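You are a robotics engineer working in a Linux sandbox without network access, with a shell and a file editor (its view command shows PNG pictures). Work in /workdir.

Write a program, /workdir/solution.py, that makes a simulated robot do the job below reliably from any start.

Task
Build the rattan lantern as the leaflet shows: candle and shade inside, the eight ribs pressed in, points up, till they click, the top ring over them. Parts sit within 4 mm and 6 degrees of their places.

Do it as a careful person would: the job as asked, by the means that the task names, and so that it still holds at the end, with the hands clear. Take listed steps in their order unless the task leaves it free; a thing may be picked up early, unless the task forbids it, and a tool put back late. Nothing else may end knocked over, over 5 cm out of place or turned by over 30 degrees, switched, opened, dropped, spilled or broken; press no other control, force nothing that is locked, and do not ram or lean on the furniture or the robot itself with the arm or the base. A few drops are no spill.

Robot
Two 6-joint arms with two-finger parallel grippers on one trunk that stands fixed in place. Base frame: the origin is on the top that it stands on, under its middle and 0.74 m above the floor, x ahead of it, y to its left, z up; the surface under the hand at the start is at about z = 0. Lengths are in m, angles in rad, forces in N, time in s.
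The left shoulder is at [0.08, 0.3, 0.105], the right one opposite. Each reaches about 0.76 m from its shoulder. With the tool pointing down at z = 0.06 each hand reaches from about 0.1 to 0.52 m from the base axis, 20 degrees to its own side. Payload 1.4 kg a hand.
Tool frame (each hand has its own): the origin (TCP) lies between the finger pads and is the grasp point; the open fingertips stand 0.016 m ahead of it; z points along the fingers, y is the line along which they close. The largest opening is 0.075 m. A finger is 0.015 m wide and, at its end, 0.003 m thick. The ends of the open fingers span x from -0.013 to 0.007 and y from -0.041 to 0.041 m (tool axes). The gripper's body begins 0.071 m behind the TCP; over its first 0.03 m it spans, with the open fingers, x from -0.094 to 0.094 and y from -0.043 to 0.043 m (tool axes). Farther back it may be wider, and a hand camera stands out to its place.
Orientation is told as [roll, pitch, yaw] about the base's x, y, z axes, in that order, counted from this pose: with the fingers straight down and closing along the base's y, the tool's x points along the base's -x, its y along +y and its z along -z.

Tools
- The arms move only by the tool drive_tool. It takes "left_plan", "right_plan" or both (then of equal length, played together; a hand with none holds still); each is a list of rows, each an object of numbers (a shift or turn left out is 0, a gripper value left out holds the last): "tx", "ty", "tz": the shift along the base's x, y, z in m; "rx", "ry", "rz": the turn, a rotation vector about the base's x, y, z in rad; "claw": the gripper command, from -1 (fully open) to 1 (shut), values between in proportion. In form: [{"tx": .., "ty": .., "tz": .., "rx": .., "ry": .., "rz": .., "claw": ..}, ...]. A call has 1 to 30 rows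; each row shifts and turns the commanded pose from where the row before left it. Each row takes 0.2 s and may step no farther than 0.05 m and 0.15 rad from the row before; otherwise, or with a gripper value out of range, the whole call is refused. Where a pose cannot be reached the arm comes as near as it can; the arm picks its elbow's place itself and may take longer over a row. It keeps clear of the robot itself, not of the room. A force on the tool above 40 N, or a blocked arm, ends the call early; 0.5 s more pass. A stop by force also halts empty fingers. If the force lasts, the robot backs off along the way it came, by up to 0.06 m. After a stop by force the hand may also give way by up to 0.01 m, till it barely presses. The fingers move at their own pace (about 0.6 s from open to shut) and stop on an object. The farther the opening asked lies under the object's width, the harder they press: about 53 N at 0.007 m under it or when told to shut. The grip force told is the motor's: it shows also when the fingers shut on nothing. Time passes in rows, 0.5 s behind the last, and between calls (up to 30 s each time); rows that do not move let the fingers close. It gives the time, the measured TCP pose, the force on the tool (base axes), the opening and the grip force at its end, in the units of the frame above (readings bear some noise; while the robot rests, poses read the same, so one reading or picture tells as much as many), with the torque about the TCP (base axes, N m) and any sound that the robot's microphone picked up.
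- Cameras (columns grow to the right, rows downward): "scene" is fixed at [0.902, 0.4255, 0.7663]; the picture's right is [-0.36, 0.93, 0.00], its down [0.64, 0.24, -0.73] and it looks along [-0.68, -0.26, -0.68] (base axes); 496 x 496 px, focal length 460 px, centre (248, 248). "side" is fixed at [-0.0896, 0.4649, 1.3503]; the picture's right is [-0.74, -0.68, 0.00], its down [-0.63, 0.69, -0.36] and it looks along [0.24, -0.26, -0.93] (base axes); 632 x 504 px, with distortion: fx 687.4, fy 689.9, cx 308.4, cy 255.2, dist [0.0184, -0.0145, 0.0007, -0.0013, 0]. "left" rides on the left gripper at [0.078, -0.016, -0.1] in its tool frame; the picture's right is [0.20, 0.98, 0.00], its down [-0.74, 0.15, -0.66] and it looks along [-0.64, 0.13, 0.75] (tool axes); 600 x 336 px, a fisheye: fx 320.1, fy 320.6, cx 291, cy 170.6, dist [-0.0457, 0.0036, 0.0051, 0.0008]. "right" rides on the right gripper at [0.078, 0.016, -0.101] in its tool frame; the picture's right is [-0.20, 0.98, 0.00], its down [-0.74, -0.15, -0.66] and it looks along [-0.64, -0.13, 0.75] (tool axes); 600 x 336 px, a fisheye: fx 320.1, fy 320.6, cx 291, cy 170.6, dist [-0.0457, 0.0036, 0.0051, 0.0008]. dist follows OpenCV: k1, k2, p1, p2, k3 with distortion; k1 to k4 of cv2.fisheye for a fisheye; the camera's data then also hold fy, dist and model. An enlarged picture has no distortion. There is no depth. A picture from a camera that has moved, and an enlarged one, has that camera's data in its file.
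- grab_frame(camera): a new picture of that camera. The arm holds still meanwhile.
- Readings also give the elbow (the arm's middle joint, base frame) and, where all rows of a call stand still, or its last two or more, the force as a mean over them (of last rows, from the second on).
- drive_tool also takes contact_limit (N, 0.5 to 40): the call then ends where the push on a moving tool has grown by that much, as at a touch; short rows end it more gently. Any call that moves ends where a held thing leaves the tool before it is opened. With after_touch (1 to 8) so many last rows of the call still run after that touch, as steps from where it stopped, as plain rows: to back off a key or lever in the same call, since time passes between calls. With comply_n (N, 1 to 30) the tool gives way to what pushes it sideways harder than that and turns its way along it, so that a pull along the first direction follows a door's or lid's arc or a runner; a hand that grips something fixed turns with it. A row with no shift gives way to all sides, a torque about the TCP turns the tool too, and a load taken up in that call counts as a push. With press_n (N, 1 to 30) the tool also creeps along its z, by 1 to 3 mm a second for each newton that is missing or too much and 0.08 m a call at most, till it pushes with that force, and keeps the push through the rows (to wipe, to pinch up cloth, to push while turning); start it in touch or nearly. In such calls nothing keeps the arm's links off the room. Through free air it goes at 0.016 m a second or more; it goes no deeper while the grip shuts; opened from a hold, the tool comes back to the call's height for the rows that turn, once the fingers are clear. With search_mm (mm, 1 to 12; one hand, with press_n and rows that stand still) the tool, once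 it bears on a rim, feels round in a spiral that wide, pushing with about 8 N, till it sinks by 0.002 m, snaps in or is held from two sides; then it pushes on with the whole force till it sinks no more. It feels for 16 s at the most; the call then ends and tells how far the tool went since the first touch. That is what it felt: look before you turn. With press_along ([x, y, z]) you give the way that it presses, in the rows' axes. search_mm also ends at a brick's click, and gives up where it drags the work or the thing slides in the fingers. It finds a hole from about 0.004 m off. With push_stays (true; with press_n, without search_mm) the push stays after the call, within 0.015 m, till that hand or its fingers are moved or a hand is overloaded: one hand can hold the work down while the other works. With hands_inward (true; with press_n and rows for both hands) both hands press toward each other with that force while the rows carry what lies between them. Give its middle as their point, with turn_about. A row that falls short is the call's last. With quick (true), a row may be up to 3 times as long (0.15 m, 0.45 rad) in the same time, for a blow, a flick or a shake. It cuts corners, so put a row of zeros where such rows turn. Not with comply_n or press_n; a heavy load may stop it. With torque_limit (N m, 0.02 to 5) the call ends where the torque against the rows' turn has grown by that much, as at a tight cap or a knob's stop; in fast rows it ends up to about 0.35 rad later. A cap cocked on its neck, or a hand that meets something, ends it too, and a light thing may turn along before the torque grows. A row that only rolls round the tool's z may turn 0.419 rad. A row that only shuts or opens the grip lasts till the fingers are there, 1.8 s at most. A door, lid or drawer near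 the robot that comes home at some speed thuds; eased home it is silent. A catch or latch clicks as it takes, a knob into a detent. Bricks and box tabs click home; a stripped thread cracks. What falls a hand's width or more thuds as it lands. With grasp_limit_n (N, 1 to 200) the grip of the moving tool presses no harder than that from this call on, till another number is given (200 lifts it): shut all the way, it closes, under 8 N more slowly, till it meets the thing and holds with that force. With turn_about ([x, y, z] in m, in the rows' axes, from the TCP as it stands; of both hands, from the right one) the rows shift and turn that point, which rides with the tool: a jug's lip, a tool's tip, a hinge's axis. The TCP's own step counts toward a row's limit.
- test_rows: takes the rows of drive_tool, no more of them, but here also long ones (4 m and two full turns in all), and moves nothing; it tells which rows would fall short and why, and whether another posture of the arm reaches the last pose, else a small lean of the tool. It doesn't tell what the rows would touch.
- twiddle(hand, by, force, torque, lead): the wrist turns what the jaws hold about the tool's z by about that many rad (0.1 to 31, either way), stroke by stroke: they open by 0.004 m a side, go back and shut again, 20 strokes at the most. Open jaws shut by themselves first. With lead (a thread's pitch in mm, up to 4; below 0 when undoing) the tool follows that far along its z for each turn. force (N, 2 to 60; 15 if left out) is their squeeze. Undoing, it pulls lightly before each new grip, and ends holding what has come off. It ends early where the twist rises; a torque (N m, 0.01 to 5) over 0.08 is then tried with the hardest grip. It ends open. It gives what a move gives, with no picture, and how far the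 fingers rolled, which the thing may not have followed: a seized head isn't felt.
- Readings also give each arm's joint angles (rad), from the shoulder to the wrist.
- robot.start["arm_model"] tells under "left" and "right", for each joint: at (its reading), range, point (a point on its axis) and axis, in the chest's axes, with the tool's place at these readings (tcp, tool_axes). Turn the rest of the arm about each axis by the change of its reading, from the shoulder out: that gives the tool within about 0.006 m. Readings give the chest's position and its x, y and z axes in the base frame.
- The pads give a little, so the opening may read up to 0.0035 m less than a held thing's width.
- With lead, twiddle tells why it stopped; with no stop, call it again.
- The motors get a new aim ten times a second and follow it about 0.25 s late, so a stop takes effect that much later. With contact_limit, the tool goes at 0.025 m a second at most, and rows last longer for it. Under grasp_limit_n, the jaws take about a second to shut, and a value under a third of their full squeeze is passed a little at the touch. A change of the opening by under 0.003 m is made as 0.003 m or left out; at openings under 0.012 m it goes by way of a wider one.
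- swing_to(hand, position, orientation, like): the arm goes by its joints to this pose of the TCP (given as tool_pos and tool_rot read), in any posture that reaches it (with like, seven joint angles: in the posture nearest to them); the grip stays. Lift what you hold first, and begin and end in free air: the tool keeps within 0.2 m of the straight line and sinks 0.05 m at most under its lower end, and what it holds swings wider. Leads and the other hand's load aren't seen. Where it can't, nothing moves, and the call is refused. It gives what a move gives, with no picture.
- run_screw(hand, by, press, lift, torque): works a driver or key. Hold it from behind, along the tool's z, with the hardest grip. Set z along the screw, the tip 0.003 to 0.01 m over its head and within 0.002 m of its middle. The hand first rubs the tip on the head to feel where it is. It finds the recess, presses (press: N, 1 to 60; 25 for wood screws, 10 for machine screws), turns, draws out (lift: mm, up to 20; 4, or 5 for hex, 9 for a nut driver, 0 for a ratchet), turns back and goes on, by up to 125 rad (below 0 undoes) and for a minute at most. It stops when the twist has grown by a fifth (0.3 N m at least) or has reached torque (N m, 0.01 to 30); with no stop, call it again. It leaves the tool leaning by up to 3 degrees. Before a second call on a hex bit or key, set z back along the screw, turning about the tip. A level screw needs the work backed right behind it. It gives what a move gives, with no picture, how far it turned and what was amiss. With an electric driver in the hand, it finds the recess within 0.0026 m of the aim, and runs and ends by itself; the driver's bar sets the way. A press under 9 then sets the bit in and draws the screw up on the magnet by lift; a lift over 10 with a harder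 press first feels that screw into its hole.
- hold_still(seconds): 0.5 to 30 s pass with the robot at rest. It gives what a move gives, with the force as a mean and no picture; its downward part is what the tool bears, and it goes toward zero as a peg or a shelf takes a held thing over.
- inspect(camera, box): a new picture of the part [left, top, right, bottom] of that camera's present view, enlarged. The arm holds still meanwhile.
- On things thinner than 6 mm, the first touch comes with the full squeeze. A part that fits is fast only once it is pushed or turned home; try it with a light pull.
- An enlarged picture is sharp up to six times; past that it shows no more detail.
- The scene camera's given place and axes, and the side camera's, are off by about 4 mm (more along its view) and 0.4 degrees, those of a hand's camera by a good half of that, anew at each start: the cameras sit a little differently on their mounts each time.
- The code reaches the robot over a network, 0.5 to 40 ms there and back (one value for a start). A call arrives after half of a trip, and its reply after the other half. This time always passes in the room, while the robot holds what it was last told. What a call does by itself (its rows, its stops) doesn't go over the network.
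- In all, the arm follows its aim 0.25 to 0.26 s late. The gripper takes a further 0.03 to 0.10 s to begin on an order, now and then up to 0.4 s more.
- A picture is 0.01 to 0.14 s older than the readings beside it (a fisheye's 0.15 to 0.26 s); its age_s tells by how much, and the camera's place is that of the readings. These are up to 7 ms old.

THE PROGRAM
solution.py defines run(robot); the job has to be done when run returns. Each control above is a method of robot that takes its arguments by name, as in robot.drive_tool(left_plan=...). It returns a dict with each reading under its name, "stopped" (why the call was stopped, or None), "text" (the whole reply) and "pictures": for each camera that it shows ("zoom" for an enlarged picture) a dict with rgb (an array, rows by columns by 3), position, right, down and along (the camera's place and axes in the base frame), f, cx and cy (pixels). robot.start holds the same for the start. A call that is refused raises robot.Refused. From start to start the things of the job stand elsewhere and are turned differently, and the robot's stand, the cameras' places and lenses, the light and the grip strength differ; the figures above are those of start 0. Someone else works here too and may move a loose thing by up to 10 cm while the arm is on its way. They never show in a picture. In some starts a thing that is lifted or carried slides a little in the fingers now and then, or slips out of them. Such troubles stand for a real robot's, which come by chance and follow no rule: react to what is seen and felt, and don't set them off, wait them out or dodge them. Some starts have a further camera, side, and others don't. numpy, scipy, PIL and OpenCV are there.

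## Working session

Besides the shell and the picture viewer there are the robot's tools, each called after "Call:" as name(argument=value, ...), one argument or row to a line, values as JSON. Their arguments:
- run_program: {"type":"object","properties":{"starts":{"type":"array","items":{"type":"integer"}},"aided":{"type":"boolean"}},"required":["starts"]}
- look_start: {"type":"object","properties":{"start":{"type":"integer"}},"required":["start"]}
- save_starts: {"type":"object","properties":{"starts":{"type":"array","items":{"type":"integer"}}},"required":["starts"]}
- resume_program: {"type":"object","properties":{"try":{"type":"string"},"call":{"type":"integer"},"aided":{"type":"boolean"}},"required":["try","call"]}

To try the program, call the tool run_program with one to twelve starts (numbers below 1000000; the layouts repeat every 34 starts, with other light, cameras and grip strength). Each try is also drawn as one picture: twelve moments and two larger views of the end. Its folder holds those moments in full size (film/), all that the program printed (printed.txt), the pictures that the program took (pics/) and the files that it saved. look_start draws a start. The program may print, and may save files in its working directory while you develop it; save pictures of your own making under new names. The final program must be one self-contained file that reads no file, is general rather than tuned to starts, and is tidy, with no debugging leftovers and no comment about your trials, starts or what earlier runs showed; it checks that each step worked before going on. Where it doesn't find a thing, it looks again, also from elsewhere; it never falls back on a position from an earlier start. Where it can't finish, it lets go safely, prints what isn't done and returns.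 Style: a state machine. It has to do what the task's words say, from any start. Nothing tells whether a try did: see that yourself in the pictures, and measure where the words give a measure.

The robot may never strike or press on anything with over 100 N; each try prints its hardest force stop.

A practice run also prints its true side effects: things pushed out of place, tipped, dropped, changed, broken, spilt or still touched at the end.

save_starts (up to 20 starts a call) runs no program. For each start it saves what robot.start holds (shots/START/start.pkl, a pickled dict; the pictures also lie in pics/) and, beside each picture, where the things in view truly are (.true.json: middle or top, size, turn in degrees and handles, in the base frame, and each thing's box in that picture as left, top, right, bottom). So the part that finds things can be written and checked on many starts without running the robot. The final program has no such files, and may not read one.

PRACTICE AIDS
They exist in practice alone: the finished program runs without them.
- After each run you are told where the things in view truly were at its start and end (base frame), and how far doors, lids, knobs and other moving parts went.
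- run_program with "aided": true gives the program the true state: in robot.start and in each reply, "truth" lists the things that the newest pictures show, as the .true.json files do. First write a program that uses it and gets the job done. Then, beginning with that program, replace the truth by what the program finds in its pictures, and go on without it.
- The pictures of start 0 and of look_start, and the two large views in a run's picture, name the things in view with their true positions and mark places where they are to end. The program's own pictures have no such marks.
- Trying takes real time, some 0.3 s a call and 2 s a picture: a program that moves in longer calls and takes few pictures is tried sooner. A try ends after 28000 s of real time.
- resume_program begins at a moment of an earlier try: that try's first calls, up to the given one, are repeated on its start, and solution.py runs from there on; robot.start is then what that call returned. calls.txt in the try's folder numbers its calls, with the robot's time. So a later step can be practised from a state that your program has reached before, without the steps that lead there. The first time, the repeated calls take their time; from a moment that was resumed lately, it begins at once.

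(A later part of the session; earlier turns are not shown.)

```bash
cd /workdir && grep -n "PRINT\|!!\| plan " runs/048_start5110/log.txt | cut -c1-260 | tail -40
```

```text
89:[ 301 c96]   plan c0.8 left part [366.8, 502.5, 10.4] lean 30 lift 0.12 goal [0.0, 0.0, 21.5] seat True q [30.0, -9.0, 129.0, 30.0, 90.0, -0.0]
144:[ 366 c144]   plan c0.6 left part [216.9, 465.3, 11.9] lean 30 lift 0.12 goal [-0.0, -0.0, 21.5] seat True q [39.0, -10.0, 116.0, 45.0, 95.0, 8.0]
166:[ 399 c164]    !! left thud None [-0.2, -0.5, 1.2] 
167:[ 399 c164] PRINT DROP shade carry 10 18 [39.0, 183.0, 186.0]
168:[ 399 c165] PRINT carry: dropped
203:[ 448 c186]   plan c21.4 right part [370.6, 269.4, 51.5] lean 120 lift 0.12 goal [-114.0, 258.5, 45.5] seat False q [75.0, 68.0, 67.0, -52.0, 64.0, -83.0]
226:[ 480 c207]    !! t short right hand would fall short: row 2, 3, 4 (row 2: the arm would meet the other arm; short by 0.008 m and 0.0 rad; no clear posture reaches the last pose from here; it does with the tool turned by [-0.175, -0.07, 0.175] rad about th
227:[ 480 c207] PRINT lay_aside: a move is out of the right arm's reach
241:[ 491 c228] PRINT The shade is laid down, to be taken anew.
243:[ 493 c228]   plan c3.7 left part [209.4, 259.4, 54.5] lean 112 lift 0.08 goal [-33.9, 289.6, 45.5] seat False q [-11.0, 10.0, 116.0, 50.0, 126.0, -39.0]
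249:[ 503 c236] PRINT approach: the shade is not where it was seen
285:[ 535 c259] PRINT choose: no arm can take the shade as it seems to lie
318:[ 569 c278] PRINT choose: no arm can take the shade as it seems to lie
351:[ 635 c297] PRINT choose: no arm can take the shade as it seems to lie
386:[ 709 c316] PRINT choose: no arm can take the shade as it seems to lie
421:[ 807 c337] PRINT choose: no arm can take the shade as it seems to lie
456:[ 845 c356] PRINT choose: no arm can take the shade as it seems to lie
489:[ 884 c377] PRINT choose: no arm can take the shade as it seems to lie
516:[ 918 c396] PRINT choose: no arm can take the shade as it seems to lie
520:[ 923 c400] PRINT Not done: shade, rib, rib, rib, rib, rib, rib, rib, rib, ring
521:[ 923 c400] PRINT 923 s, 400 calls
```

```bash
cd /workdir && sed -n 835,914p runs/048_start3429/log.txt | cut -c1-240; ls runs/048_start3429 | grep -v jpg; ls runs/048_start3429/film
```

```text
[1310 c809]    mv l err [1.1, -3.6, 6.7] lag [4.5, -9.4, 11.3, -7.4, 0.2, 5.4] F [-0.7, 0.8, 4.1]  part rtz [7.4, -2.0, 11.8]
[1311 c811]    mv l err [-0.7, -0.3, -0.4] lag [5.4, -9.5, 9.5, -5.0, 5.2, 4.4] F [0.1, 1.4, 0.4] 
[1313 c812]    f346 shape 0.78 ri101/130 eye 5.5 11.1
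[1313 c812]    f347 rib 0.87 ri52/60 at [307.2, 4.2, 34.7] d [-5.3, 6.2, 0.6] tilt [1.9, -2.7] sd [0.9, 0.6, 0.7, 5.4]
[1318 c814]    tr r True to [282.7, -158.8, 95.9] err [-0.7, 0.5, 0.3]
[1319 c815]    f348 shape 0.73 ri107/147 eye 3.6 13.2
[1320 c815]    f349 rib 0.83 ri55/60 ri36/50 at [307.3, 4.1, 34.7] d [-5.1, 6.0, 0.6] tilt [2.0, -2.8] sd [0.2, 0.2, 0.3, 3.2]
[1320 c815]   miss rtz [-0.1, -1.2, -0.4] turn 3.4
[1322 c817]    mv l err [0.1, -0.7, -0.7] lag [1.5, -11.5, 10.4, -5.3, -2.7, 3.5] F [-0.2, 0.7, 0.3] 
[1322 c818]    f350 shape 0.83 sc39/47 eye 26.4 10.1
[1324 c819]    f351 shape 0.70 ri100/143 eye 3.0 12.2
[1326 c820]    f352 shape 0.74 si39/54 eye 25.3 11.8
[1327 c820]    f353 rib 0.76 sc36/48 ri38/51 si25/32 at [313.5, -1.9, 33.3] d [-0.0, -0.4, -0.5] tilt [0.1, -0.2] sd [0.3, 0.5, 0.3, 3.8]
[1332 c822]    tr r True to [408.2, -8.9, 112.1] err [0.6, 1.2, -0.7]
[1335 c823]    f354 shape 0.74 ri97/131 eye 6.0 22.7
[1337 c823]    f355 rib 0.73 sc35/48 ri40/51 si24/32 ri40/59 at [313.7, -1.7, 33.0] d [0.2, -0.1, -0.7] tilt [0.0, -0.2] sd [0.2, 0.2, 0.2, 2.7]
[1337 c823]   miss rtz [0.3, -0.1, -0.7] turn 0.4
[1338 c825]    mv l err [0.4, 0.5, 0.2] lag [4.7, -10.9, 8.0, -0.8, 2.2, 3.2] F [-0.6, -0.9, 0.2] 
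[1339 c827]    mv l err [-0.7, -2.2, 6.8] lag [4.7, -10.9, 8.0, -0.8, 2.2, 3.2] F [0.2, 1.3, 2.8]  part rtz [4.9, -2.8, 11.9]
[1341 c829]    mv l err [-0.2, -0.1, 0.2] lag [4.5, -10.6, 8.2, -1.1, 2.5, 1.8] F [0.8, -0.5, 1.0] 
[1342 c830]    f356 shape 0.73 ri95/131 eye 5.1 18.6
[1342 c830]    f357 rib 0.75 ri45/60 at [311.2, 2.0, 34.8] d [-1.8, 3.6, 0.1] tilt [0.6, -1.3] sd [0.6, 0.2, 0.9, 3.8]
[1348 c832]    tr r True to [273.1, -109.2, 131.7] err [1.5, 2.4, 0.6]
[1349 c833]    f358 shape 0.70 ri110/158 eye 2.0 16.3
[1350 c833]    f359 rib 0.84 ri47/60 ri45/51 at [310.7, 2.1, 34.5] d [-2.3, 3.6, -0.2] tilt [1.0, -1.3] sd [0.2, 0.2, 0.2, 3.5]
[1350 c833]   miss rtz [-0.0, -0.5, 0.2] turn 1.7
[1351 c835]    mv l err [-0.6, -0.3, 0.6] lag [2.4, -9.8, 12.1, -8.8, 0.3, 3.7] F [0.3, 0.5, 2.9] 
[1352 c836]    f360 shape 0.79 sc27/34 eye 29.2 11.0
[1354 c837]    f361 shape 0.70 ri109/158 eye 1.8 13.7
[1355 c838]    f362 shape 0.77 si36/47 eye 22.2 10.1
[1356 c838]    f363 rib 0.87 sc30/37 ri50/56 si40/45 at [313.2, -0.4, 35.4] d [0.4, 0.5, 0.3] tilt [0.1, -0.3] sd [0.3, 0.4, 0.3, 4.0]
[1356 c838]   miss rtz [-0.7, -0.2, 0.5] turn 0.4
[1357 c840]    mv l err [0.4, -0.1, 0.2] lag [3.1, -10.4, 10.9, -4.6, 1.3, 4.1] F [0.0, -0.7, 1.1] 
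[1358 c842]    mv l err [-0.2, -0.1, 0.7] lag [3.1, -10.4, 10.9, -4.6, 1.3, 4.1] F [0.3, 0.5, 0.8]  part rtz [0.2, 0.5, 5.7]
[1358 c842] STATE press rib left w10.9
[1368 c856]    !! left None stopped in row 2 (left hand): the force on the tool passed its limit at 43 N (the readings are from after the stop); the commanded pose is now the measured one [-0.3, 1.8, 4.9] _elbow: [0.029, 0.3299, 0.361]
right_tool_pos: [0.2809, -0.1149, 0.1342]
right_tool_rot: [0.457, -0.07, 0.426]
right_force: [0.5, -0.3, -0.3]
right_torque: [0.03, -0.01, -0.04]
right_grip_width: 0.0033
right_grip_force: 0.0
right_joint angles: [0.438, 0.127, 0.0, 1.71, 1.229, 1.114, 0.014]
right_elbow: [0.1079, -0.2768, 0.3671]
left joints allow a turn about the tool's z of: [1.92, -2.094]
chest position: [-0.0001, -0.0002, 0.105]
chest axes: [[1.0, 0.0, 0.0001], [0.0, 1.0, 0.0], [-0.0001, 0.0, 1.0]]
stops so far: 1, the hardest at 43 N
stopped in row 2 (left hand): the force on the tool passed its limit at 43 N (the readings are from after the stop); the commanded pose is now the measured one
[1370 c858]    mv l err [-0.9, -0.9, -0.0] lag [3.1, -10.4, 10.9, -4.6, 1.3, 4.1] F [-0.2, -1.5, 5.9]  part rtz [1.9, -0.5, 12.0]
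[1370 c858] STATE release rib left w10.9
[1372 c861]    mv l err [-7.0, 7.9, -24.9] lag [2.5, -18.1, 1.0, -40.0, -1.4, 7.0] F [0.0, 0.6, -1.2] 
[1375 c863] PRINT release: the left arm did not arrive
[1375 c863] STATE recover rib left w27.7
[1377 c866]    mv r err [0.3, 1.6, -0.5] lag [-3.7, 1.3, -3.6, 7.4, -3.4, -12.5] F [-0.2, 0.5, -1.1] 
[1378 c868] PRINT recover: the left arm did not arrive
[1378 c868] STATE recover rib left w31.7
[1379 c871] PRINT recover: the left arm did not arrive
[1379 c871] STATE recover rib left w31.7
[1380 c874] PRINT recover: the left arm did not arrive
[1380 c874] STATE recover rib left w31.7
[1381 c877] PRINT recover: the left arm did not arrive
[1381 c877] STATE recover rib left w31.7
[1382 c880] PRINT recover: the left arm did not arrive
[1382 c880] STATE recover rib left w31.7
[1383 c883] PRINT recover: the left arm did not arrive
[1383 c883] STATE recover rib left w31.7
[1385 c886] PRINT recover: the left arm did not arrive
[1385 c886] STATE recover rib left w31.7
[1386 c889] PRINT recover: the left arm did not arrive
[1386 c889] STATE recover rib left w31.7
[1387 c892] PRINT recover: the left arm did not arrive
[1387 c892] STATE recover rib left w31.7
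[1388 c895] PRINT recover: the left arm did not arrive
[1388 c895] STATE recover rib left w31.7
[1389 c898] PRINT recover: the left arm did not arrive
[1389 c898] STATE give_up rib left w31.7
[1392 c902]    tr r True to [250.4, -410.2, 280.0] err [0.7, 3.0, -1.0]
[1392 c902] PRINT Not done: rib, rib, ring
[1392 c902] PRINT 1392 s, 902 calls
calls.txt
film
film.png
log.txt
pics
printed.txt
solution.py
st_111_carry.pkl
st_122_survey.pkl
st_142_choose.pkl
st_158_carry.pkl
st_162_align.pkl
st_172_insert.pkl
st_183_choose.pkl
st_199_carry.pkl
st_203_align.pkl
st_217_insert.pkl
st_230_choose.pkl
st_259_survey.pkl
st_281_choose.pkl
st_309_carry.pkl
st_313_align.pkl
st_321_insert.pkl
st_338_choose.pkl
st_376_survey.pkl
st_396_choose.pkl
st_412_carry.pkl
st_416_align.pkl
st_434_insert.pkl
st_44_survey.pkl
st_451_choose.pkl
st_468_carry.pkl
st_472_align.pkl
st_497_insert.pkl
st_512_choose.pkl
st_533_carry.pkl
st_537_align.pkl
st_553_insert.pkl
st_617_choose.pkl
st_636_carry.pkl
st_640_align.pkl
st_654_insert.pkl
st_671_choose.pkl
st_687_carry.pkl
st_694_align.pkl
st_711_insert.pkl
st_744_choose.pkl
st_765_carry.pkl
st_769_align.pkl
st_782_insert.pkl
st_94_choose.pkl
00_0s.png
01_42s.png
02_84s.png
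03_125s.png
04_193s.png
05_262s.png
06_336s.png
07_461s.png
08_617s.png
09_761s.png
10_895s.png
11_1039s.png
```

```bash
cd /workdir && sed -n 1078,1140p runs/048_start3419/log.txt | cut -c1-330
```

```text
[1705 c1061] STATE release rib right w10.8
[1706 c1064]    mv r err [0.5, -1.3, -0.2] lag [7.5, 7.4, -13.0, 9.7, -6.3, -7.0] F [0.2, 0.6, -1.2] 
[1706 c1064] STATE check rib right w27.6
[1706 c1064] STATE choose 
[1707 c1064]   plan c6.5 left part [151.4, -7.0, 6.3] lean 65 lift 0.12 goal [-57.0, 0.4, 8.5] seat True q [74.0, -33.0, 139.0, 30.0, 144.0, 40.0]
[1707 c1064] STATE approach rib left w4.1
[1713 c1068]    tr l True to [141.1, 84.3, 79.0] err [-3.9, -1.9, -2.3]
[1714 c1069]    f434 rib 0.81 le59/73 at [149.2, -9.7, 9.3] d [-2.2, -2.7, 3.0] tilt [-41.1, 39.9] sd [0.5, 0.5, 0.7, 58.2]
[1714 c1069]    f435 rib 0.78 le57/73 at [150.0, -8.9, 10.2] d [-1.5, -1.9, 3.9] tilt [-41.9, 39.1] sd [0.6, 0.7, 1.0, 63.3]
[1714 c1069]    rightness 0.60 own 0.75
[1714 c1069]   refind True 4.3
[1717 c1072]    tr l True to [18.8, 98.2, 84.8] err [-4.3, -2.4, -2.5]
[1718 c1073]    f436 rib 1.00 le32/32 at [145.8, -10.8, 9.6] d [-3.5, -1.1, 0.3] tilt [-40.9, 40.1] sd [0.5, 0.5, 1.9, 58.7]
[1718 c1073]    f437 rib 0.97 le31/32 at [145.6, -10.9, 9.6] d [-3.7, -1.2, 0.3] tilt [-40.9, 40.2] sd [0.6, 0.6, 3.0, 64.5]
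[1718 c1073]    rightness 0.17 own 0.25
[1718 c1073]   refind False 3.3
[1718 c1073] STATE grasp rib left w31.9
[1719 c1074]    !! t short left hand would fall short: row 4 (row 4: the arm would meet the robot's body; short by 0.012 m and 0.0 rad; no clear posture reaches the last pose from here)
[1719 c1074] PRINT grasp: a move is out of the left arm's reach
[1719 c1074] STATE recover rib left w31.9
[1720 c1077]    mv l err [-5.1, -1.6, -1.9] lag [-6.1, -15.7, 5.7, 1.6, 0.9, -11.1] F [-1.1, -0.9, 0.9] 
[1720 c1079]    mv r err [-0.4, 0.0, -0.5] lag [8.3, 6.3, -13.2, 10.1, -2.0, -6.5] F [-0.4, -0.4, -0.2] 
[1725 c1084]    tr l True to [250.5, 410.1, 280.0] err [-3.9, -2.0, -1.7]
[1727 c1087]    tr r True to [250.5, -409.9, 280.0] err [0.5, -2.5, 1.8]
[1727 c1087] STATE survey rib left w4.1
[1730 c1091]    tr l True to [128.9, 45.1, 303.7] err [-4.2, -2.7, -2.9]
[1732 c1094]    tr l True to [201.1, 11.7, 226.9] err [-2.8, -3.9, -3.1]
[1737 c1099]    tr l True to [120.8, -21.8, 222.5] err [-4.9, -2.4, -2.7]
[1739 c1102]    tr l True to [250.5, 410.1, 280.0] err [-4.1, -2.3, -3.2]
[1741 c1104]    tr r True to [132.1, -51.9, 291.4] err [0.8, -2.5, -1.2]
[1744 c1107]    tr r True to [250.5, -409.9, 280.0] err [-0.0, -2.4, -0.9]
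[1746 c1110]    f438 shape 0.69 sc160/207 sc126/207 ri27/37 si52/77 at [309.0, 99.7, 9.2] d [1.0, -0.5, 0.2] tilt [0.1, 0.0] sd [0.6, 0.3, 0.7, 2.3]
[1747 c1110]   base now [308.0, 100.1, 9.0]
[1747 c1110]    f439 ring 0.65 sc115/183 ri48/68 at [384.7, 294.6, 10.6] d [0.1, 0.2, 0.0] tilt [-0.3, -0.2] sd [1.0, 0.5, 1.2, 6.9]
[1748 c1110]    f440 rib 0.88 le84/94 le79/86 le66/74 ri55/61 sc26/36 at [151.0, -7.2, 7.2] d [5.3, 3.5, -2.4] tilt [-41.2, 39.8] sd [0.8, 0.7, 1.0, 60.1]
[1749 c1110]    f441 rib 0.77 sc80/92 si61/92 at [294.9, 3.9, 12.5] d [0.2, 0.1, 0.0] tilt [57.3, -0.9] sd [1.2, 0.8, 1.2, 82.2]
[1749 c1110] STATE choose 
[1750 c1110]   plan c6.3 left part [145.8, -10.8, 9.6] lean 55 lift 0.12 goal [-57.0, 0.4, 8.5] seat True q [68.0, -28.0, 131.0, 40.0, 134.0, 42.0]
[1750 c1110] STATE approach rib left w4.1
[1754 c1112]    tr l True to [120.6, 123.3, 91.4] err [-3.5, -2.4, -1.9]
[1755 c1113]    f442 rib 0.83 le80/96 at [148.8, -7.3, 6.2] d [3.1, 3.4, -3.4] tilt [-41.2, 39.8] sd [0.5, 0.5, 0.5, 58.4]
[1755 c1113]    f443 rib 0.77 le74/96 at [148.7, -6.7, 6.3] d [2.9, 4.0, -3.3] tilt [-40.1, 40.9] sd [0.5, 0.5, 0.5, 60.1]
[1755 c1113]    rightness 0.57 own 0.72
[1755 c1113]   refind True 5.0
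[1758 c1116]    tr l True to [11.1, 108.4, 76.4] err [-4.2, -2.7, -2.9]
[1759 c1117]    f444 rib 0.91 le29/32 at [145.5, -11.3, 6.9] d [-3.4, -3.9, 0.7] tilt [-40.9, 40.2] sd [0.6, 0.5, 1.8, 58.9]
[1759 c1117]    f445 rib 0.88 le28/32 at [145.1, -11.4, 6.5] d [-3.8, -4.1, 0.3] tilt [-40.8, 40.2] sd [0.6, 0.6, 3.0, 65.1]
[1759 c1117]    rightness 0.15 own 0.25
[1759 c1117]   refind False 4.6
[1759 c1117] STATE grasp rib left w31.9
[1760 c1119]    mv l err [-4.2, -2.4, -2.5] lag [0.4, -19.5, 13.3, 3.8, 7.3, -6.3] F [-0.1, 0.2, 1.1] 
[1761 c1120]    f446 rib 0.90 le36/40 at [146.5, -11.0, 7.1] d [1.1, 0.3, 0.1] tilt [-40.9, 40.1] sd [0.5, 0.5, 1.9, 59.4]
[1761 c1120]    f447 rib 0.88 le35/40 at [146.6, -11.0, 7.0] d [1.1, 0.2, 0.1] tilt [-40.9, 40.2] sd [0.5, 0.5, 3.1, 65.3]
[1761 c1120]    rightness 0.15 own 0.25
[1761 c1120]   refind False 1.1
[1761 c1121]    !! t short left hand would fall short: row 1, 2, 3 (row 1: the arm would meet the robot's body; short by 0.007 m and 0.0 rad; no clear posture reaches the last pose from here; it does with the tool turned by [-0.367, -0.384, -0.035] rad about the base axes)
[1761 c1121] PRINT grasp: a move is out of the left arm's reach
[1761 c1121] STATE recover rib left w31.9
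[1762 c1123]    !! t short left hand would fall short: row 1, 2, 3, 4, 5, 6, 7, 8, 9, 10, 11 (row 1: the arm would meet the robot's body; short by 0.018 m and 0.035 rad; another posture of the arm reaches the last pose)
[1763 c1123]    tr l False to [250.5, 410.1, 280.0] err [-222.9, -320.6, -241.5]
[1765 c1123]    tr l False to [319.8, 450.1, 280.0] err [-292.1, -360.6, -241.5]
[1766 c1123]    tr l False to [201.4, 468.6, 280.0] err [-173.7, -379.1, -241.5]
[1766 c1123] PRINT recover: the left arm finds no way back
```

```bash
cd /workdir && sed -n 200,320p runs/048_start5110/log.txt | cut -c1-260
```

```text
[ 447 c186]    f94 shade 0.35 le43/118 sc30/100 le22/60 le33/100 si21/49 at [414.6, 215.4, 36.0] d [5.3, -6.1, -1.4] tilt [2.6, 57.2] sd [0.6, 0.9, 0.9, 13.2]
[ 447 c186]    f95 shade 0.31 le31/118 sc29/100 le19/60 le31/100 si22/49 at [414.5, 215.3, 36.0] d [-0.1, -0.1, 0.1] tilt [2.7, 57.2] sd [0.6, 0.9, 0.9, 10.3]
[ 447 c186] STATE choose 
[ 448 c186]   plan c21.4 right part [370.6, 269.4, 51.5] lean 120 lift 0.12 goal [-114.0, 258.5, 45.5] seat False q [75.0, 68.0, 67.0, -52.0, 64.0, -83.0]
[ 448 c186] STATE approach shade right w4.1
[ 462 c190]    tr r True to [473.6, 186.8, 270.2] err [1.2, 1.6, 1.3]
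[ 464 c191]    f96 shade 0.74 ri91/124 at [372.5, 265.4, 52.2] d [1.9, -4.0, 0.7] tilt [57.1, -4.8] sd [0.5, 0.8, 0.9, 80.1]
[ 464 c191]    f97 shade 0.75 ri92/124 at [372.5, 264.8, 52.7] d [1.9, -4.6, 1.1] tilt [57.1, -4.7] sd [0.5, 0.8, 0.9, 85.2]
[ 464 c191]   refind True 4.3
[ 467 c194]    tr r True to [334.5, 233.8, 121.7] err [-0.9, 0.4, -1.7]
[ 469 c195]    f98 shade 0.61 ri57/95 at [368.8, 265.3, 50.4] d [-3.6, -0.1, -1.8] tilt [57.1, -5.0] sd [0.4, 0.7, 0.7, 80.4]
[ 469 c195]    f99 shade 0.39 ri37/95 at [366.7, 263.5, 50.7] d [-5.8, -1.8, -1.6] tilt [56.9, -6.7] sd [0.4, 0.7, 0.8, 84.6]
[ 469 c195]   refind False 4.2
[ 469 c195] STATE grasp shade right w41.8
[ 470 c197]    mv r err [-2.0, -0.2, 0.9] lag [-2.8, 2.8, -6.6, 8.6, -3.6, -2.0] F [0.0, -2.4, 0.0] 
[ 472 c198]    f100 shade 0.60 ri58/98 at [371.4, 265.1, 49.5] d [2.6, -0.2, -0.9] tilt [57.0, -5.5] sd [0.4, 0.6, 0.6, 80.6]
[ 472 c198]    f101 shade 0.61 ri59/98 at [371.5, 265.2, 49.5] d [2.7, -0.1, -0.9] tilt [57.0, -5.7] sd [0.4, 0.6, 0.6, 85.6]
[ 472 c198]   refind False 2.9
[ 473 c200]    mv r err [0.7, -0.1, 1.4] lag [-2.8, 2.8, -6.6, 8.6, -3.6, -2.0] F [-1.3, -2.1, 1.0] 
[ 475 c201]    f102 shade 0.63 ri24/38 at [370.5, 264.9, 49.5] d [-0.9, -0.2, -0.0] tilt [57.0, -5.4] sd [0.6, 0.8, 0.7, 81.0]
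[ 475 c201]    f103 shade 0.62 ri23/38 at [370.5, 265.0, 49.4] d [-0.9, -0.1, -0.1] tilt [57.0, -5.4] sd [0.9, 1.1, 1.0, 86.0]
[ 475 c201]   refind False 0.8
[ 478 c204]    mv r err [0.5, 0.7, -2.6] lag [-2.1, -2.5, -0.1, 1.7, -1.4, 0.1] F [0.0, -1.6, 0.5] 
[ 478 c204] STATE carry shade right w6.3
[ 480 c206]    tr r True to [215.9, 406.7, 147.1] err [1.4, 0.1, -1.1]
[ 480 c206] STATE lay_aside shade right w6.3
[ 480 c207]    !! t short right hand would fall short: row 2, 3, 4 (row 2: the arm would meet the other arm; short by 0.008 m and 0.0 rad; no clear posture reaches the last pose from here; it does with the tool turned by [-0.175, -0.07, 0.175] rad about the ba
[ 480 c207] PRINT lay_aside: a move is out of the right arm's reach
[ 480 c207] STATE recover shade right w6.3
[ 481 c209]    mv r err [-0.6, 0.3, -3.1] lag [-0.8, -1.1, -0.4, -4.6, -0.6, -2.4] F [-0.7, 0.6, -0.4] 
[ 482 c209] STATE carry shade right w6.3
[ 484 c211]    tr r True to [204.7, 275.5, 144.4] err [-0.0, 0.0, -1.0]
[ 484 c211] STATE lay_aside shade right w6.3
[ 485 c213]    mv r err [0.7, -0.3, 0.1] lag [0.0, 0.0, 0.0, 0.0, 0.0, 0.0] F [0.0, 0.8, 0.4]  part rtz [-0.4, -0.5, 10.2]
[ 486 c215]    mv r err [0.3, 0.5, -1.4] lag [0.0, 0.0, 0.0, 0.0, 0.0, 0.0] F [0.0, -0.9, 1.1]  part rtz [0.3, 0.0, 6.6]
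[ 486 c217]    mv r err [-0.1, 0.8, -1.0] lag [0.0, 0.0, 0.0, 0.0, 0.0, 0.0] F [-0.3, -0.6, 0.5]  part rtz [0.5, 0.4, 5.0]
[ 487 c219]    mv r err [0.4, 0.0, -1.1] lag [0.0, 0.0, 0.0, 0.0, 0.0, 0.0] F [1.0, 0.5, -0.1]  part rtz [-0.1, -0.2, 3.0]
[ 488 c221]    mv r err [-0.5, 0.4, -0.1] lag [0.0, 0.0, 0.0, 0.0, 0.0, 0.0] F [-0.4, 0.0, 1.4]  part rtz [0.2, 0.7, 1.9]
[ 489 c223]    mv r err [-0.7, 1.1, 1.3] lag [0.0, 0.0, 0.0, 0.0, 0.0, 0.0] F [0.7, 0.1, 0.9]  part rtz [1.0, 1.0, 1.2]
[ 489 c225]    mv r err [-0.9, 1.7, 2.4] lag [0.0, 0.0, 0.0, 0.0, 0.0, 0.0] F [0.6, 0.0, 1.0]  part rtz [1.7, 1.4, 0.3]
[ 491 c228]    mv r err [0.5, 1.5, -0.4] lag [0.5, -3.8, 6.9, -5.3, 1.1, -0.4] F [0.0, 0.9, -1.1] 
[ 491 c228] PRINT The shade is laid down, to be taken anew.
[ 491 c228] STATE choose 
[ 493 c228]   plan c3.7 left part [209.4, 259.4, 54.5] lean 112 lift 0.08 goal [-33.9, 289.6, 45.5] seat False q [-11.0, 10.0, 116.0, 50.0, 126.0, -39.0]
[ 493 c228] STATE approach shade left w4.1
[ 499 c233]    tr r True to [319.9, -450.0, 280.0] err [0.4, 1.1, 1.7]
[ 501 c235]    tr l True to [360.7, 371.1, 122.6] err [-2.6, -0.3, 3.4]
[ 503 c236]    f104 shade 0.25 le30/123 at [196.1, 262.9, 56.3] d [-13.3, 3.5, 1.8] tilt [48.7, 30.1] sd [0.8, 0.7, 1.1, 43.4]
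[ 503 c236]    f105 shade 0.37 le45/124 at [182.2, 270.3, 54.0] d [-27.2, 10.9, -0.5] tilt [54.7, 17.0] sd [0.5, 0.7, 0.8, 55.8]
[ 503 c236] PRINT approach: the shade is not where it was seen
[ 503 c236] STATE recover shade left w4.1
[ 505 c239]    mv l err [-2.5, -0.9, -1.3] lag [-1.8, 3.9, -5.5, -2.5, -0.9, -1.5] F [1.6, 0.2, 0.9] 
[ 507 c242]    tr l True to [250.6, 410.0, 280.0] err [-0.6, 0.7, 1.6]
[ 508 c244]    tr r True to [250.6, -410.0, 280.0] err [-0.7, 0.2, 1.2]
[ 508 c244] STATE survey shade left w3.7
[ 509 c246]    tr l True to [321.4, 263.2, 339.9] err [-1.3, 1.3, 0.5]
[ 512 c249]    tr l True to [256.7, 550.1, 246.2] err [0.1, -0.8, 1.9]
[ 516 c252]    tr l True to [462.9, 342.1, 285.2] err [-2.1, 0.8, 0.3]
[ 520 c255]    tr l True to [250.6, 410.0, 280.0] err [-1.1, -0.5, 1.2]
[ 524 c259]    f106 shape 0.52 sc92/107 sc56/107 le63/126 si62/116 si22/116 at [322.7, 149.4, 9.0] d [0.2, -0.2, 0.0] tilt [-0.1, 0.1] sd [0.1, 0.1, 0.1, 1.9]
[ 524 c259]   base now [322.5, 149.6, 9.0]
[ 525 c259]    f107 rib 0.63 si10/23 sc30/40 at [288.2, -205.1, 5.9] d [1.0, -0.1, -1.0] tilt [0.0, 0.0] sd [1.2, 1.8, 0.7, 13.5]
[ 525 c259]    f108 rib 0.79 si39/56 sc32/34 at [373.7, -209.5, 5.1] d [-0.6, 0.4, -0.4] tilt [-0.4, 1.6] sd [0.9, 1.6, 0.7, 12.1]
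[ 525 c259]    f109 rib 0.55 sc13/22 si34/63 at [370.6, -150.5, 8.4] d [2.8, -2.0, 1.4] tilt [0.6, 0.5] sd [1.2, 1.5, 0.8, 14.3]
[ 526 c259]    f110 rib 0.59 si26/44 at [292.4, -154.9, 3.1] d [-1.8, 1.7, 1.4] tilt [-2.4, 2.1] sd [1.4, 2.0, 0.9, 18.4]
[ 526 c259]    f111 rib 0.60 si28/50 sc6/7 at [292.3, -99.7, 3.8] d [-2.1, 1.4, 1.0] tilt [-1.9, 2.3] sd [1.2, 1.5, 0.7, 16.1]
[ 526 c259]    f112 rib 0.67 sc26/32 le47/60 si28/58 at [374.0, -44.7, 6.7] d [-1.3, -1.1, 0.1] tilt [-1.0, 1.0] sd [0.7, 1.0, 0.7, 11.9]
[ 527 c259]    f113 rib 0.75 si32/50 sc11/11 le13/14 at [373.1, -98.7, 4.6] d [-1.7, 0.2, -1.7] tilt [-0.4, 1.4] sd [1.1, 1.7, 0.8, 13.9]
[ 527 c259]    f114 rib 0.63 sc4/11 si39/57 at [289.4, -40.3, 3.5] d [-4.0, 2.1, 1.2] tilt [-0.9, 0.0] sd [0.8, 1.7, 1.0, 17.5]
[ 528 c259]    f115 ring 0.56 le116/177 sc92/179 le106/181 le108/184 si11/47 at [397.1, 377.3, 10.3] d [3.2, 2.0, 0.2] tilt [0.3, -0.3] sd [0.4, 0.4, 0.5, 4.8]
[ 529 c259]    cand shade [(0.38, [247, 297, 0], 1), (0.21, [200, 319, 1], 1), (0.13, [107, -718, 3], 0), (0.13, [195, 262, 5], 1)]
[ 530 c259]    f116 shade 0.25 le25/103 sc22/78 le16/82 le17/70 at [255.0, 272.9, 12.7] d [7.6, -23.7, 12.2] tilt [-13.2, 24.4] sd [1.2, 0.9, 1.3, 8.8]
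[ 530 c259]    f117 shade 0.26 le24/105 sc15/76 le20/86 le26/69 at [252.1, 271.7, 16.2] d [-2.9, -1.2, 3.5] tilt [-9.9, 27.1] sd [1.1, 0.9, 1.2, 8.1]
[ 531 c259]    f118 shade 0.21 sc21/96 le24/80 le15/92 le11/76 at [233.7, 311.2, -9.0] d [33.5, -7.6, -9.6] tilt [-2.0, -2.8] sd [0.7, 1.6, 1.4, 10.9]
[ 531 c259]    f119 shade 0.24 sc21/101 le23/83 le20/116 le25/75 at [233.8, 306.0, -8.0] d [0.0, -5.2, 1.0] tilt [3.9, 1.7] sd [0.9, 1.3, 1.5, 8.0]
[ 532 c259]    cand shade [(0.43, [175, 295, 42], 88)]
[ 532 c259]    f120 shade 0.65 sc43/48 le22/28 le42/83 le17/35 at [181.5, 287.9, 51.0] d [6.1, -6.9, 8.6] tilt [57.2, 3.2] sd [0.5, 1.0, 1.6, 195.4]
[ 533 c259]    f121 shade 0.67 sc36/47 le23/29 le49/80 le20/36 at [181.9, 291.0, 51.8] d [0.4, 3.1, 0.8] tilt [57.3, 1.6] sd [0.6, 0.9, 1.5, 79.9]
[ 533 c259]    f122 shade 0.34 sc27/104 le25/57 le15/35 le32/98 at [229.1, 239.1, 60.2] d [35.5, -19.1, 17.7] tilt [6.4, 52.8] sd [0.7, 0.9, 1.6, 22.4]
[ 533 c259]    f123 shade 0.32 sc24/106 le23/56 le15/34 le29/98 at [230.0, 238.5, 58.1] d [0.9, -0.5, -2.1] tilt [5.1, 54.4] sd [0.8, 0.9, 1.7, 12.1]
[ 534 c259]    f124 shade 0.27 sc27/110 le18/73 le22/64 le20/80 at [222.9, 339.7, 35.3] d [33.8, 6.3, -7.1] tilt [24.3, -49.5] sd [0.7, 1.0, 1.3, 77.7]
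[ 534 c259]    f125 shade 0.27 sc22/109 le19/77 le23/59 le23/80 at [223.6, 338.4, 29.5] d [0.8, -1.3, -5.8] tilt [20.9, -49.7] sd [0.9, 0.9, 1.2, 29.8]
[ 535 c259]    f126 shade 0.34 sc30/105 le18/53 le16/35 le31/94 at [234.8, 237.1, 55.2] d [2.3, -8.6, 12.7] tilt [-0.1, 54.8] sd [0.8, 0.9, 1.5, 9.2]
[ 535 c259]    f127 shade 0.29 sc26/105 le17/49 le17/35 le22/98 at [230.0, 237.4, 54.7] d [-4.8, 0.3, -0.5] tilt [3.6, 54.8] sd [0.8, 0.9, 1.5, 12.1]
[ 535 c259] STATE choose 
[ 535 c259] PRINT choose: no arm can take the shade as it seems to lie
[ 535 c259] STATE recover 
[ 540 c261]    tr l True to [250.6, 410.0, 280.0] err [-1.4, -0.3, 0.9]
[ 540 c263]    tr r True to [250.6, -410.0, 280.0] err [-1.4, 1.0, 0.5]
[ 540 c263] STATE survey 
[ 541 c265]    tr l True to [263.7, 185.6, 307.5] err [-0.5, 0.2, 1.2]
[ 545 c268]    tr l True to [217.9, 427.1, 243.9] err [-0.3, -0.6, 1.2]
[ 548 c271]    tr l True to [346.5, 378.8, 250.5] err [-2.3, -1.7, 0.7]
[ 551 c274]    tr l True to [250.6, 410.0, 280.0] err [-1.4, -0.7, 1.1]
[ 556 c278]    f128 shape 0.61 sc91/107 le99/174 sc55/107 le80/135 si66/117 at [322.6, 149.4, 9.0] d [0.1, -0.2, -0.0] tilt [-0.0, 0.1] sd [0.1, 0.1, 0.1, 1.9]
[ 556 c278]   base now [322.5, 149.6, 9.0]
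[ 557 c278]    f129 rib 0.53 si9/22 sc24/41 at [287.0, -205.0, 5.8] d [-0.1, -0.1, -1.1] tilt [0.2, 0.4] sd [1.4, 1.8, 0.7, 13.7]
[ 558 c278]    f130 rib 0.83 si43/56 sc31/33 at [373.5, -209.5, 4.9] d [-0.8, 0.4, -0.6] tilt [-0.3, 1.6] sd [0.9, 1.6, 0.7, 12.1]
[ 559 c278]    f131 rib 0.59 sc17/23 si34/63 at [370.8, -151.1, 9.1] d [3.0, -2.6, 2.1] tilt [0.4, 0.9] sd [1.1, 1.2, 0.7, 13.1]
[ 559 c278]    f132 rib 0.55 si24/44 at [292.6, -154.9, 3.1] d [-1.6, 1.6, 1.4] tilt [-2.4, 2.1] sd [1.4, 2.0, 0.9, 18.4]
[ 559 c278]    f133 rib 0.57 si27/51 sc6/7 at [292.2, -99.8, 3.9] d [-2.2, 1.3, 1.2] tilt [-1.9, 2.2] sd [1.2, 1.5, 0.7, 16.2]
[ 560 c278]    f134 rib 0.65 sc24/32 si35/59 at [374.5, -43.3, 9.5] d [-0.9, 0.2, 2.9] tilt [-1.1, 0.7] sd [0.7, 1.0, 0.5, 13.6]
[ 560 c278]    f135 rib 0.86 si37/45 sc11/11 at [374.7, -99.8, 4.8] d [-0.0, -0.9, -1.5] tilt [-1.1, 1.2] sd [1.2, 1.7, 0.8, 14.3]
[ 560 c278]    f136 rib 0.60 sc4/11 si37/57 at [289.4, -40.3, 3.2] d [-4.0, 2.0, 0.9] tilt [-0.9, -0.0] sd [0.8, 1.7, 1.0, 17.5]
[ 561 c278]    f137 ring 0.58 sc96/179 le114/184 le77/112 le59/94 si16/51 at [396.4, 377.4, 11.2] d [2.5, 2.2, 1.1] tilt [0.8, 0.2] sd [0.4, 0.4, 0.6, 5.6]
[ 562 c278]    cand shade [(0.42, [236, 289, 3], 2), (0.15, [186, 289, 1], 3), (0.14, [111, -717, 6], 2)]
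[ 563 c278]    f138 shade 0.29 le26/123 le30/121 le46/108 sc21/83 at [239.5, 288.1, 14.9] d [3.4, -0.5, 11.9] tilt [-6.5, 10.0] sd [0.7, 1.1, 1.3, 7.4]
[ 564 c278]    f139 shade 0.28 le32/122 le36/122 le27/108 sc22/78 at [242.6, 281.6, 9.4] d [3.1, -6.5, -5.5] tilt [-8.4, 11.6] sd [0.7, 1.1, 1.2, 8.7]
[ 564 c278]    cand shade [(0.43, [187, 289, 47], 89)]
[ 565 c278]    f140 shade 0.68 le71/125 le95/125 le40/63 sc36/44 at [181.5, 291.6, 54.1] d [-5.4, 2.6, 7.0] tilt [57.3, 1.2] sd [0.5, 0.8, 1.1, 193.1]
[ 565 c278]    f141 shade 0.67 le71/125 le92/125 le41/63 sc35/44 at [181.5, 291.6, 53.8] d [0.0, 0.1, -0.3] tilt [57.3, 1.1] sd [0.5, 0.8, 1.1, 80.0]
[ 566 c278]    f142 shade 0.33 le27/124 le19/62 le55/125 sc35/106 at [236.8, 228.9, 42.2] d [25.9, -27.0, -4.9] tilt [-0.9, 56.2] sd [0.8, 0.9, 1.5, 9.7]
[ 566 c278]    f143 shade 0.34 le30/124 le24/62 le35/62 sc32/106 at [237.2, 227.9, 41.2] d [0.4, -1.0, -1.0] tilt [-0.8, 55.9] sd [0.8, 0.8, 1.5, 11.7]
[ 567 c278]    f144 shade 0.68 le71/125 le93/125 le44/62 sc36/46 at [181.4, 291.7, 53.8] d [-12.5, -37.6, 6.6] tilt [57.3, 1.0] sd [0.5, 0.8, 1.1, 177.6]
[ 567 c278]    f145 shade 0.65 le64/125 le89/125 le43/62 sc36/46 at [181.5, 291.7, 54.0] d [0.1, 0.0, 0.2] tilt [57.3, 1.1] sd [0.5, 0.8, 1.1, 80.0]
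[ 568 c278]    f146 shade 0.31 le37/125 le20/62 le46/125 sc27/106 at [235.3, 236.0, 46.9] d [-16.1, -14.1, -0.2] tilt [-0.9, 57.3] sd [0.9, 0.9, 1.5, 10.8]
[ 568 c278]    f147 shade 0.31 le31/125 le10/62 le55/125 sc32/106 at [236.7, 238.3, 58.1] d [1.5, 2.3, 11.2] tilt [-1.1, 56.2] sd [0.7, 0.9, 1.5, 10.5]
[ 569 c278] STATE choose 
[ 569 c278] PRINT choose: no arm can take the shade as it seems to lie
[ 569 c278] STATE recover 
[ 573 c280]    tr l True to [250.6, 410.0, 280.0] err [-1.4, -0.6, 1.4]
```

View /workdir/runs/048_start3429/film.png

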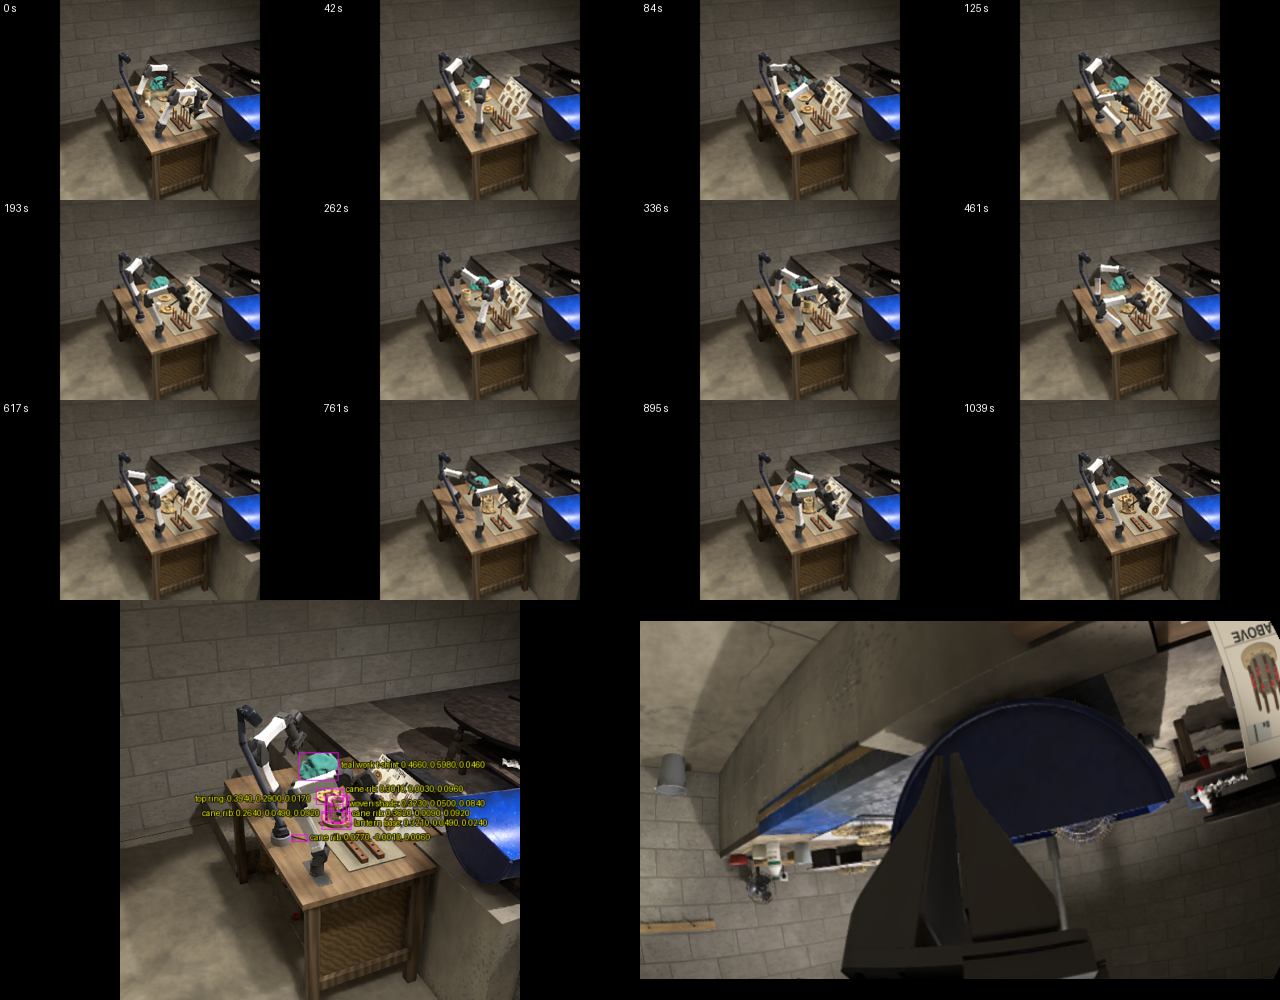

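```bash
cd /workdir && sed -n 765,835p runs/048_start3429/log.txt | cut -c1-220; sed -n 840,872p runs/048_start3429/calls.txt | cut -c1-250
```

```text
[1219 c744]    mv r err [-0.2, 1.1, -0.2] lag [-0.9, -1.5, 3.5, -3.0, 2.8, 1.2] F [0.3, -1.6, -1.0] 
[1219 c744] STATE check rib right w27.7
[1219 c744] STATE choose 
[1220 c744]   plan c1.8 left part [279.6, -238.9, 3.9] lean 66 lift 0.12 goal [-0.1, -57.0, 8.5] seat True q [45.0, -15.0, 135.0, -4.0, 76.0, -6.0]
[1220 c744] STATE approach rib left w3.3
[1223 c747]    tr r True to [252.7, -530.0, 280.0] err [-0.1, -0.4, -1.5]
[1229 c751]    tr l True to [306.0, -268.6, 188.1] err [1.1, 0.6, -0.6]
[1230 c752]    f315 rib 0.94 le59/63 at [274.6, -245.3, 8.9] d [-5.0, -6.4, 5.0] tilt [-6.2, -5.7] sd [0.5, 0.5, 0.5, 5.3]
[1231 c752]    f316 rib 0.92 le58/63 at [274.8, -245.3, 8.7] d [-4.8, -6.4, 4.8] tilt [-6.7, -5.9] sd [0.6, 0.5, 0.6, 13.6]
[1231 c752]   refind True 9.3
[1234 c755]    tr l True to [232.2, -194.7, 177.7] err [1.9, -0.2, 0.6]
[1235 c756]    f317 rib 0.87 le27/31 at [274.1, -244.6, 10.6] d [-0.6, 0.7, 1.7] tilt [-6.1, -5.6] sd [0.9, 1.7, 0.4, 8.1]
[1235 c756]    f318 rib 0.94 le29/31 at [273.2, -243.0, 10.5] d [-1.5, 2.3, 1.6] tilt [-6.1, -5.4] sd [1.8, 4.0, 0.4, 26.6]
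[1235 c756]   refind False 1.9
[1235 c756] STATE grasp rib left w32.3
[1236 c758]    mv l err [1.6, -0.4, 3.1] lag [2.3, -1.3, 10.8, -9.7, 1.5, -1.1] F [-1.9, 2.3, -0.7] 
[1237 c759]    f319 rib 1.00 le37/37 at [276.6, -244.0, 10.0] d [2.5, 0.5, -0.6] tilt [-6.0, -5.6] sd [0.9, 1.7, 0.4, 10.5]
[1238 c759]    f320 rib 1.00 le37/37 at [276.7, -244.1, 10.1] d [2.7, 0.4, -0.5] tilt [-6.0, -5.8] sd [1.7, 3.4, 0.5, 25.9]
[1238 c759]   refind False 2.7
[1238 c761]    mv l err [0.0, 0.8, -2.0] lag [2.3, -1.3, 10.8, -9.7, 1.5, -1.1] F [-0.9, 2.0, 0.2] 
[1240 c762]    f321 rib 0.86 le36/42 at [276.6, -245.0, 10.3] d [0.1, -1.0, 0.4] tilt [-6.0, -5.7] sd [0.9, 1.7, 0.6, 12.3]
[1240 c762]    f322 rib 0.90 le38/42 at [276.4, -244.6, 10.6] d [-0.2, -0.6, 0.6] tilt [-5.8, -6.1] sd [1.6, 2.9, 0.8, 24.7]
[1240 c762]   refind False 1.1
[1243 c765]    mv l err [1.8, -2.3, -2.3] lag [4.1, -5.0, 7.4, 0.5, 4.1, 1.6] F [-0.9, 3.5, -3.3] 
[1243 c765] STATE carry rib left w10.9
[1248 c767]    tr l True to [311.5, -18.9, 189.0] err [2.2, -0.4, -1.3]
[1252 c769]    tr r True to [349.6, -126.5, 120.5] err [1.6, -1.0, 1.9]
[1252 c769] STATE align rib left w10.9
[1252 c770]    f323 shape 0.83 sc50/60 eye 23.8 8.7
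[1254 c771]    f324 shape 0.67 ri96/144 eye 4.6 17.2
[1255 c772]    f325 shape 0.78 si40/51 eye 21.5 9.5
[1256 c772]    f326 rib 0.84 sc24/30 ri43/52 si7/7 at [313.4, -19.8, 57.3] d [-1.8, 3.8, 3.3] tilt [0.1, -1.4] sd [0.3, 0.8, 0.7, 9.8]
[1256 c772]   miss rtz [1.4, 1.2, -1.5] turn 1.4
[1257 c774]    mv l err [1.5, -0.3, 0.2] lag [1.2, -4.0, 5.1, -3.2, -0.5, 0.7] F [0.1, -0.5, 1.1] 
[1258 c775]    f327 shape 0.79 sc41/52 eye 30.1 11.3
[1259 c776]    f328 shape 0.78 ri108/139 eye 4.9 18.6
[1260 c776]    f329 rib 0.88 sc18/21 ri59/68 at [314.4, -1.5, 34.2] d [-0.4, -0.4, -0.5] tilt [0.0, -0.1] sd [0.2, 0.6, 0.6, 7.9]
[1265 c778]    tr r True to [432.3, -47.0, 174.3] err [1.2, -0.8, -1.4]
[1267 c779]    f330 shape 0.72 ri61/85 eye 5.1 19.4
[1268 c779]    f331 rib 0.80 sc16/21 ri59/65 ri45/64 at [314.0, -3.3, 34.4] d [-0.8, -2.2, -0.2] tilt [0.3, 1.4] sd [0.1, 0.2, 0.3, 4.3]
[1268 c779]   miss rtz [0.8, 1.1, 0.2] turn 1.5
[1269 c781]    mv l err [-0.5, -0.6, 0.1] lag [-0.6, -3.9, 4.9, -2.4, -2.0, -0.3] F [0.8, -1.3, 1.6] 
[1271 c782]    f332 shape 0.65 ri56/87 eye 4.1 20.9
[1271 c782]    f333 rib 0.84 ri53/64 at [313.6, -1.3, 34.1] d [0.6, 0.6, -0.5] tilt [-0.0, 0.2] sd [0.3, 0.2, 0.5, 3.5]
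[1271 c782]   miss rtz [0.2, -0.8, 0.1] turn 0.2
[1271 c782] STATE insert rib left w10.9
[1272 c784]    mv l err [0.6, 0.6, -0.1] lag [2.2, -3.7, 3.4, -0.0, 1.3, -0.6] F [0.3, 0.8, 1.1] 
[1273 c786]    mv l err [2.3, -2.6, 5.8] lag [2.2, -3.7, 3.4, -0.0, 1.3, -0.6] F [-1.0, 0.8, 3.7]  part rtz [6.4, -0.2, 10.8]
[1274 c788]    mv l err [0.4, 1.0, -1.0] lag [4.7, -3.3, 0.5, 1.9, 3.9, 1.1] F [1.0, -0.7, 0.3] 
[1276 c789]    f334 shape 0.66 ri56/85 eye 3.4 17.2
[1277 c789]    f335 rib 0.80 ri45/56 at [310.7, 4.3, 33.7] d [-3.1, 4.5, 0.2] tilt [1.0, -1.8] sd [0.7, 0.2, 1.1, 4.8]
[1283 c791]    tr r True to [300.8, -134.8, 122.8] err [-1.1, -1.2, -1.0]
[1285 c792]    f336 shape 0.72 ri119/165 eye 2.4 17.1
[1286 c792]    f337 rib 0.83 ri47/57 ri46/55 at [310.5, 4.4, 33.9] d [-3.4, 4.6, 0.4] tilt [1.5, -1.9] sd [0.2, 0.2, 0.3, 3.9]
[1286 c792]   miss rtz [-0.5, 1.0, -1.0] turn 2.5
[1288 c794]    mv l err [0.2, 0.2, -0.6] lag [5.0, -5.1, 4.0, -4.1, 3.5, 2.3] F [0.2, -0.3, 0.5] 
[1288 c795]    f338 shape 0.77 sc34/44 eye 24.2 9.0
[1290 c796]    f339 shape 0.68 ri111/165 eye 2.2 14.5
[1291 c797]    f340 shape 0.73 si41/56 eye 27.8 12.8
[1293 c797]    f341 rib 0.87 sc43/51 ri50/60 si47/51 at [313.8, -0.5, 34.1] d [0.5, -0.1, 0.1] tilt [0.3, -0.3] sd [0.3, 0.4, 0.3, 4.3]
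[1299 c799]    tr r True to [429.2, -1.9, 160.3] err [0.1, -0.0, 0.4]
[1301 c800]    f342 shape 0.73 ri98/135 eye 6.0 12.3
[1304 c800]    f343 rib 0.84 sc44/51 ri51/60 si47/51 ri44/61 at [314.0, -0.2, 33.8] d [0.7, 0.2, -0.1] tilt [0.1, -0.6] sd [0.1, 0.1, 0.2, 2.4]
[1304 c800]   miss rtz [-0.8, 0.5, -0.6] turn 0.6
[1305 c802]    mv l err [1.0, -1.1, 0.9] lag [3.9, -8.3, 7.8, -3.4, 1.5, 3.3] F [-0.2, 0.5, 1.2] 
[1307 c803]    f344 shape 0.78 ri103/133 eye 6.3 13.0
[1307 c803]    f345 rib 0.83 ri50/61 at [314.7, -2.2, 35.6] d [-0.2, 0.1, 0.2] tilt [-0.2, -0.1] sd [0.4, 0.3, 0.4, 2.6]
[1307 c803]   miss rtz [1.8, 0.4, 0.9] turn 0.3
[1308 c805]    mv l err [1.3, 0.1, 0.7] lag [3.7, -9.8, 11.7, -6.5, -3.0, 5.0] F [0.7, -0.1, 1.4] 
[1309 c807]    mv l err [-0.5, 0.1, -0.3] lag [4.5, -9.4, 11.3, -7.4, 0.2, 5.4] F [-0.6, -0.5, -0.4] 
[1310 c809]    mv l err [1.1, -3.6, 6.7] lag [4.5, -9.4, 11.3, -7.4, 0.2, 5.4] F [-0.7, 0.8, 4.1]  part rtz [7.4, -2.0, 11.8]
840 994.2 s drive_tool
841 994.2 s test_rows
842 995.4 s drive_tool
843 995.4 s test_rows
844 996.4 s drive_tool
845 996.4 s test_rows
846 997.4 s drive_tool
847 997.4 s test_rows
848 998.4 s drive_tool
849 998.4 s test_rows
850 999.4 s drive_tool
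851 999.4 s test_rows
852 1000.4 s drive_tool
853 1000.4 s test_rows
854 1001.4 s drive_tool
855 1001.4 s test_rows
856 1002.3 s drive_tool
857 1002.3 s test_rows
858 1003.3 s drive_tool
859 1004.2 s drive_tool
860 1004.3 s test_rows
861 1005.6 s drive_tool
862 1005.8 s test_rows
863 1010.7 s drive_tool
864 1011.6 s drive_tool
865 1011.7 s test_rows
866 1013.5 s drive_tool
867 1013.5 s test_rows
868 1014.6 s drive_tool
869 1015.4 s drive_tool
870 1015.5 s test_rows
871 1016.6 s drive_tool
872 1017.4 s drive_tool
```

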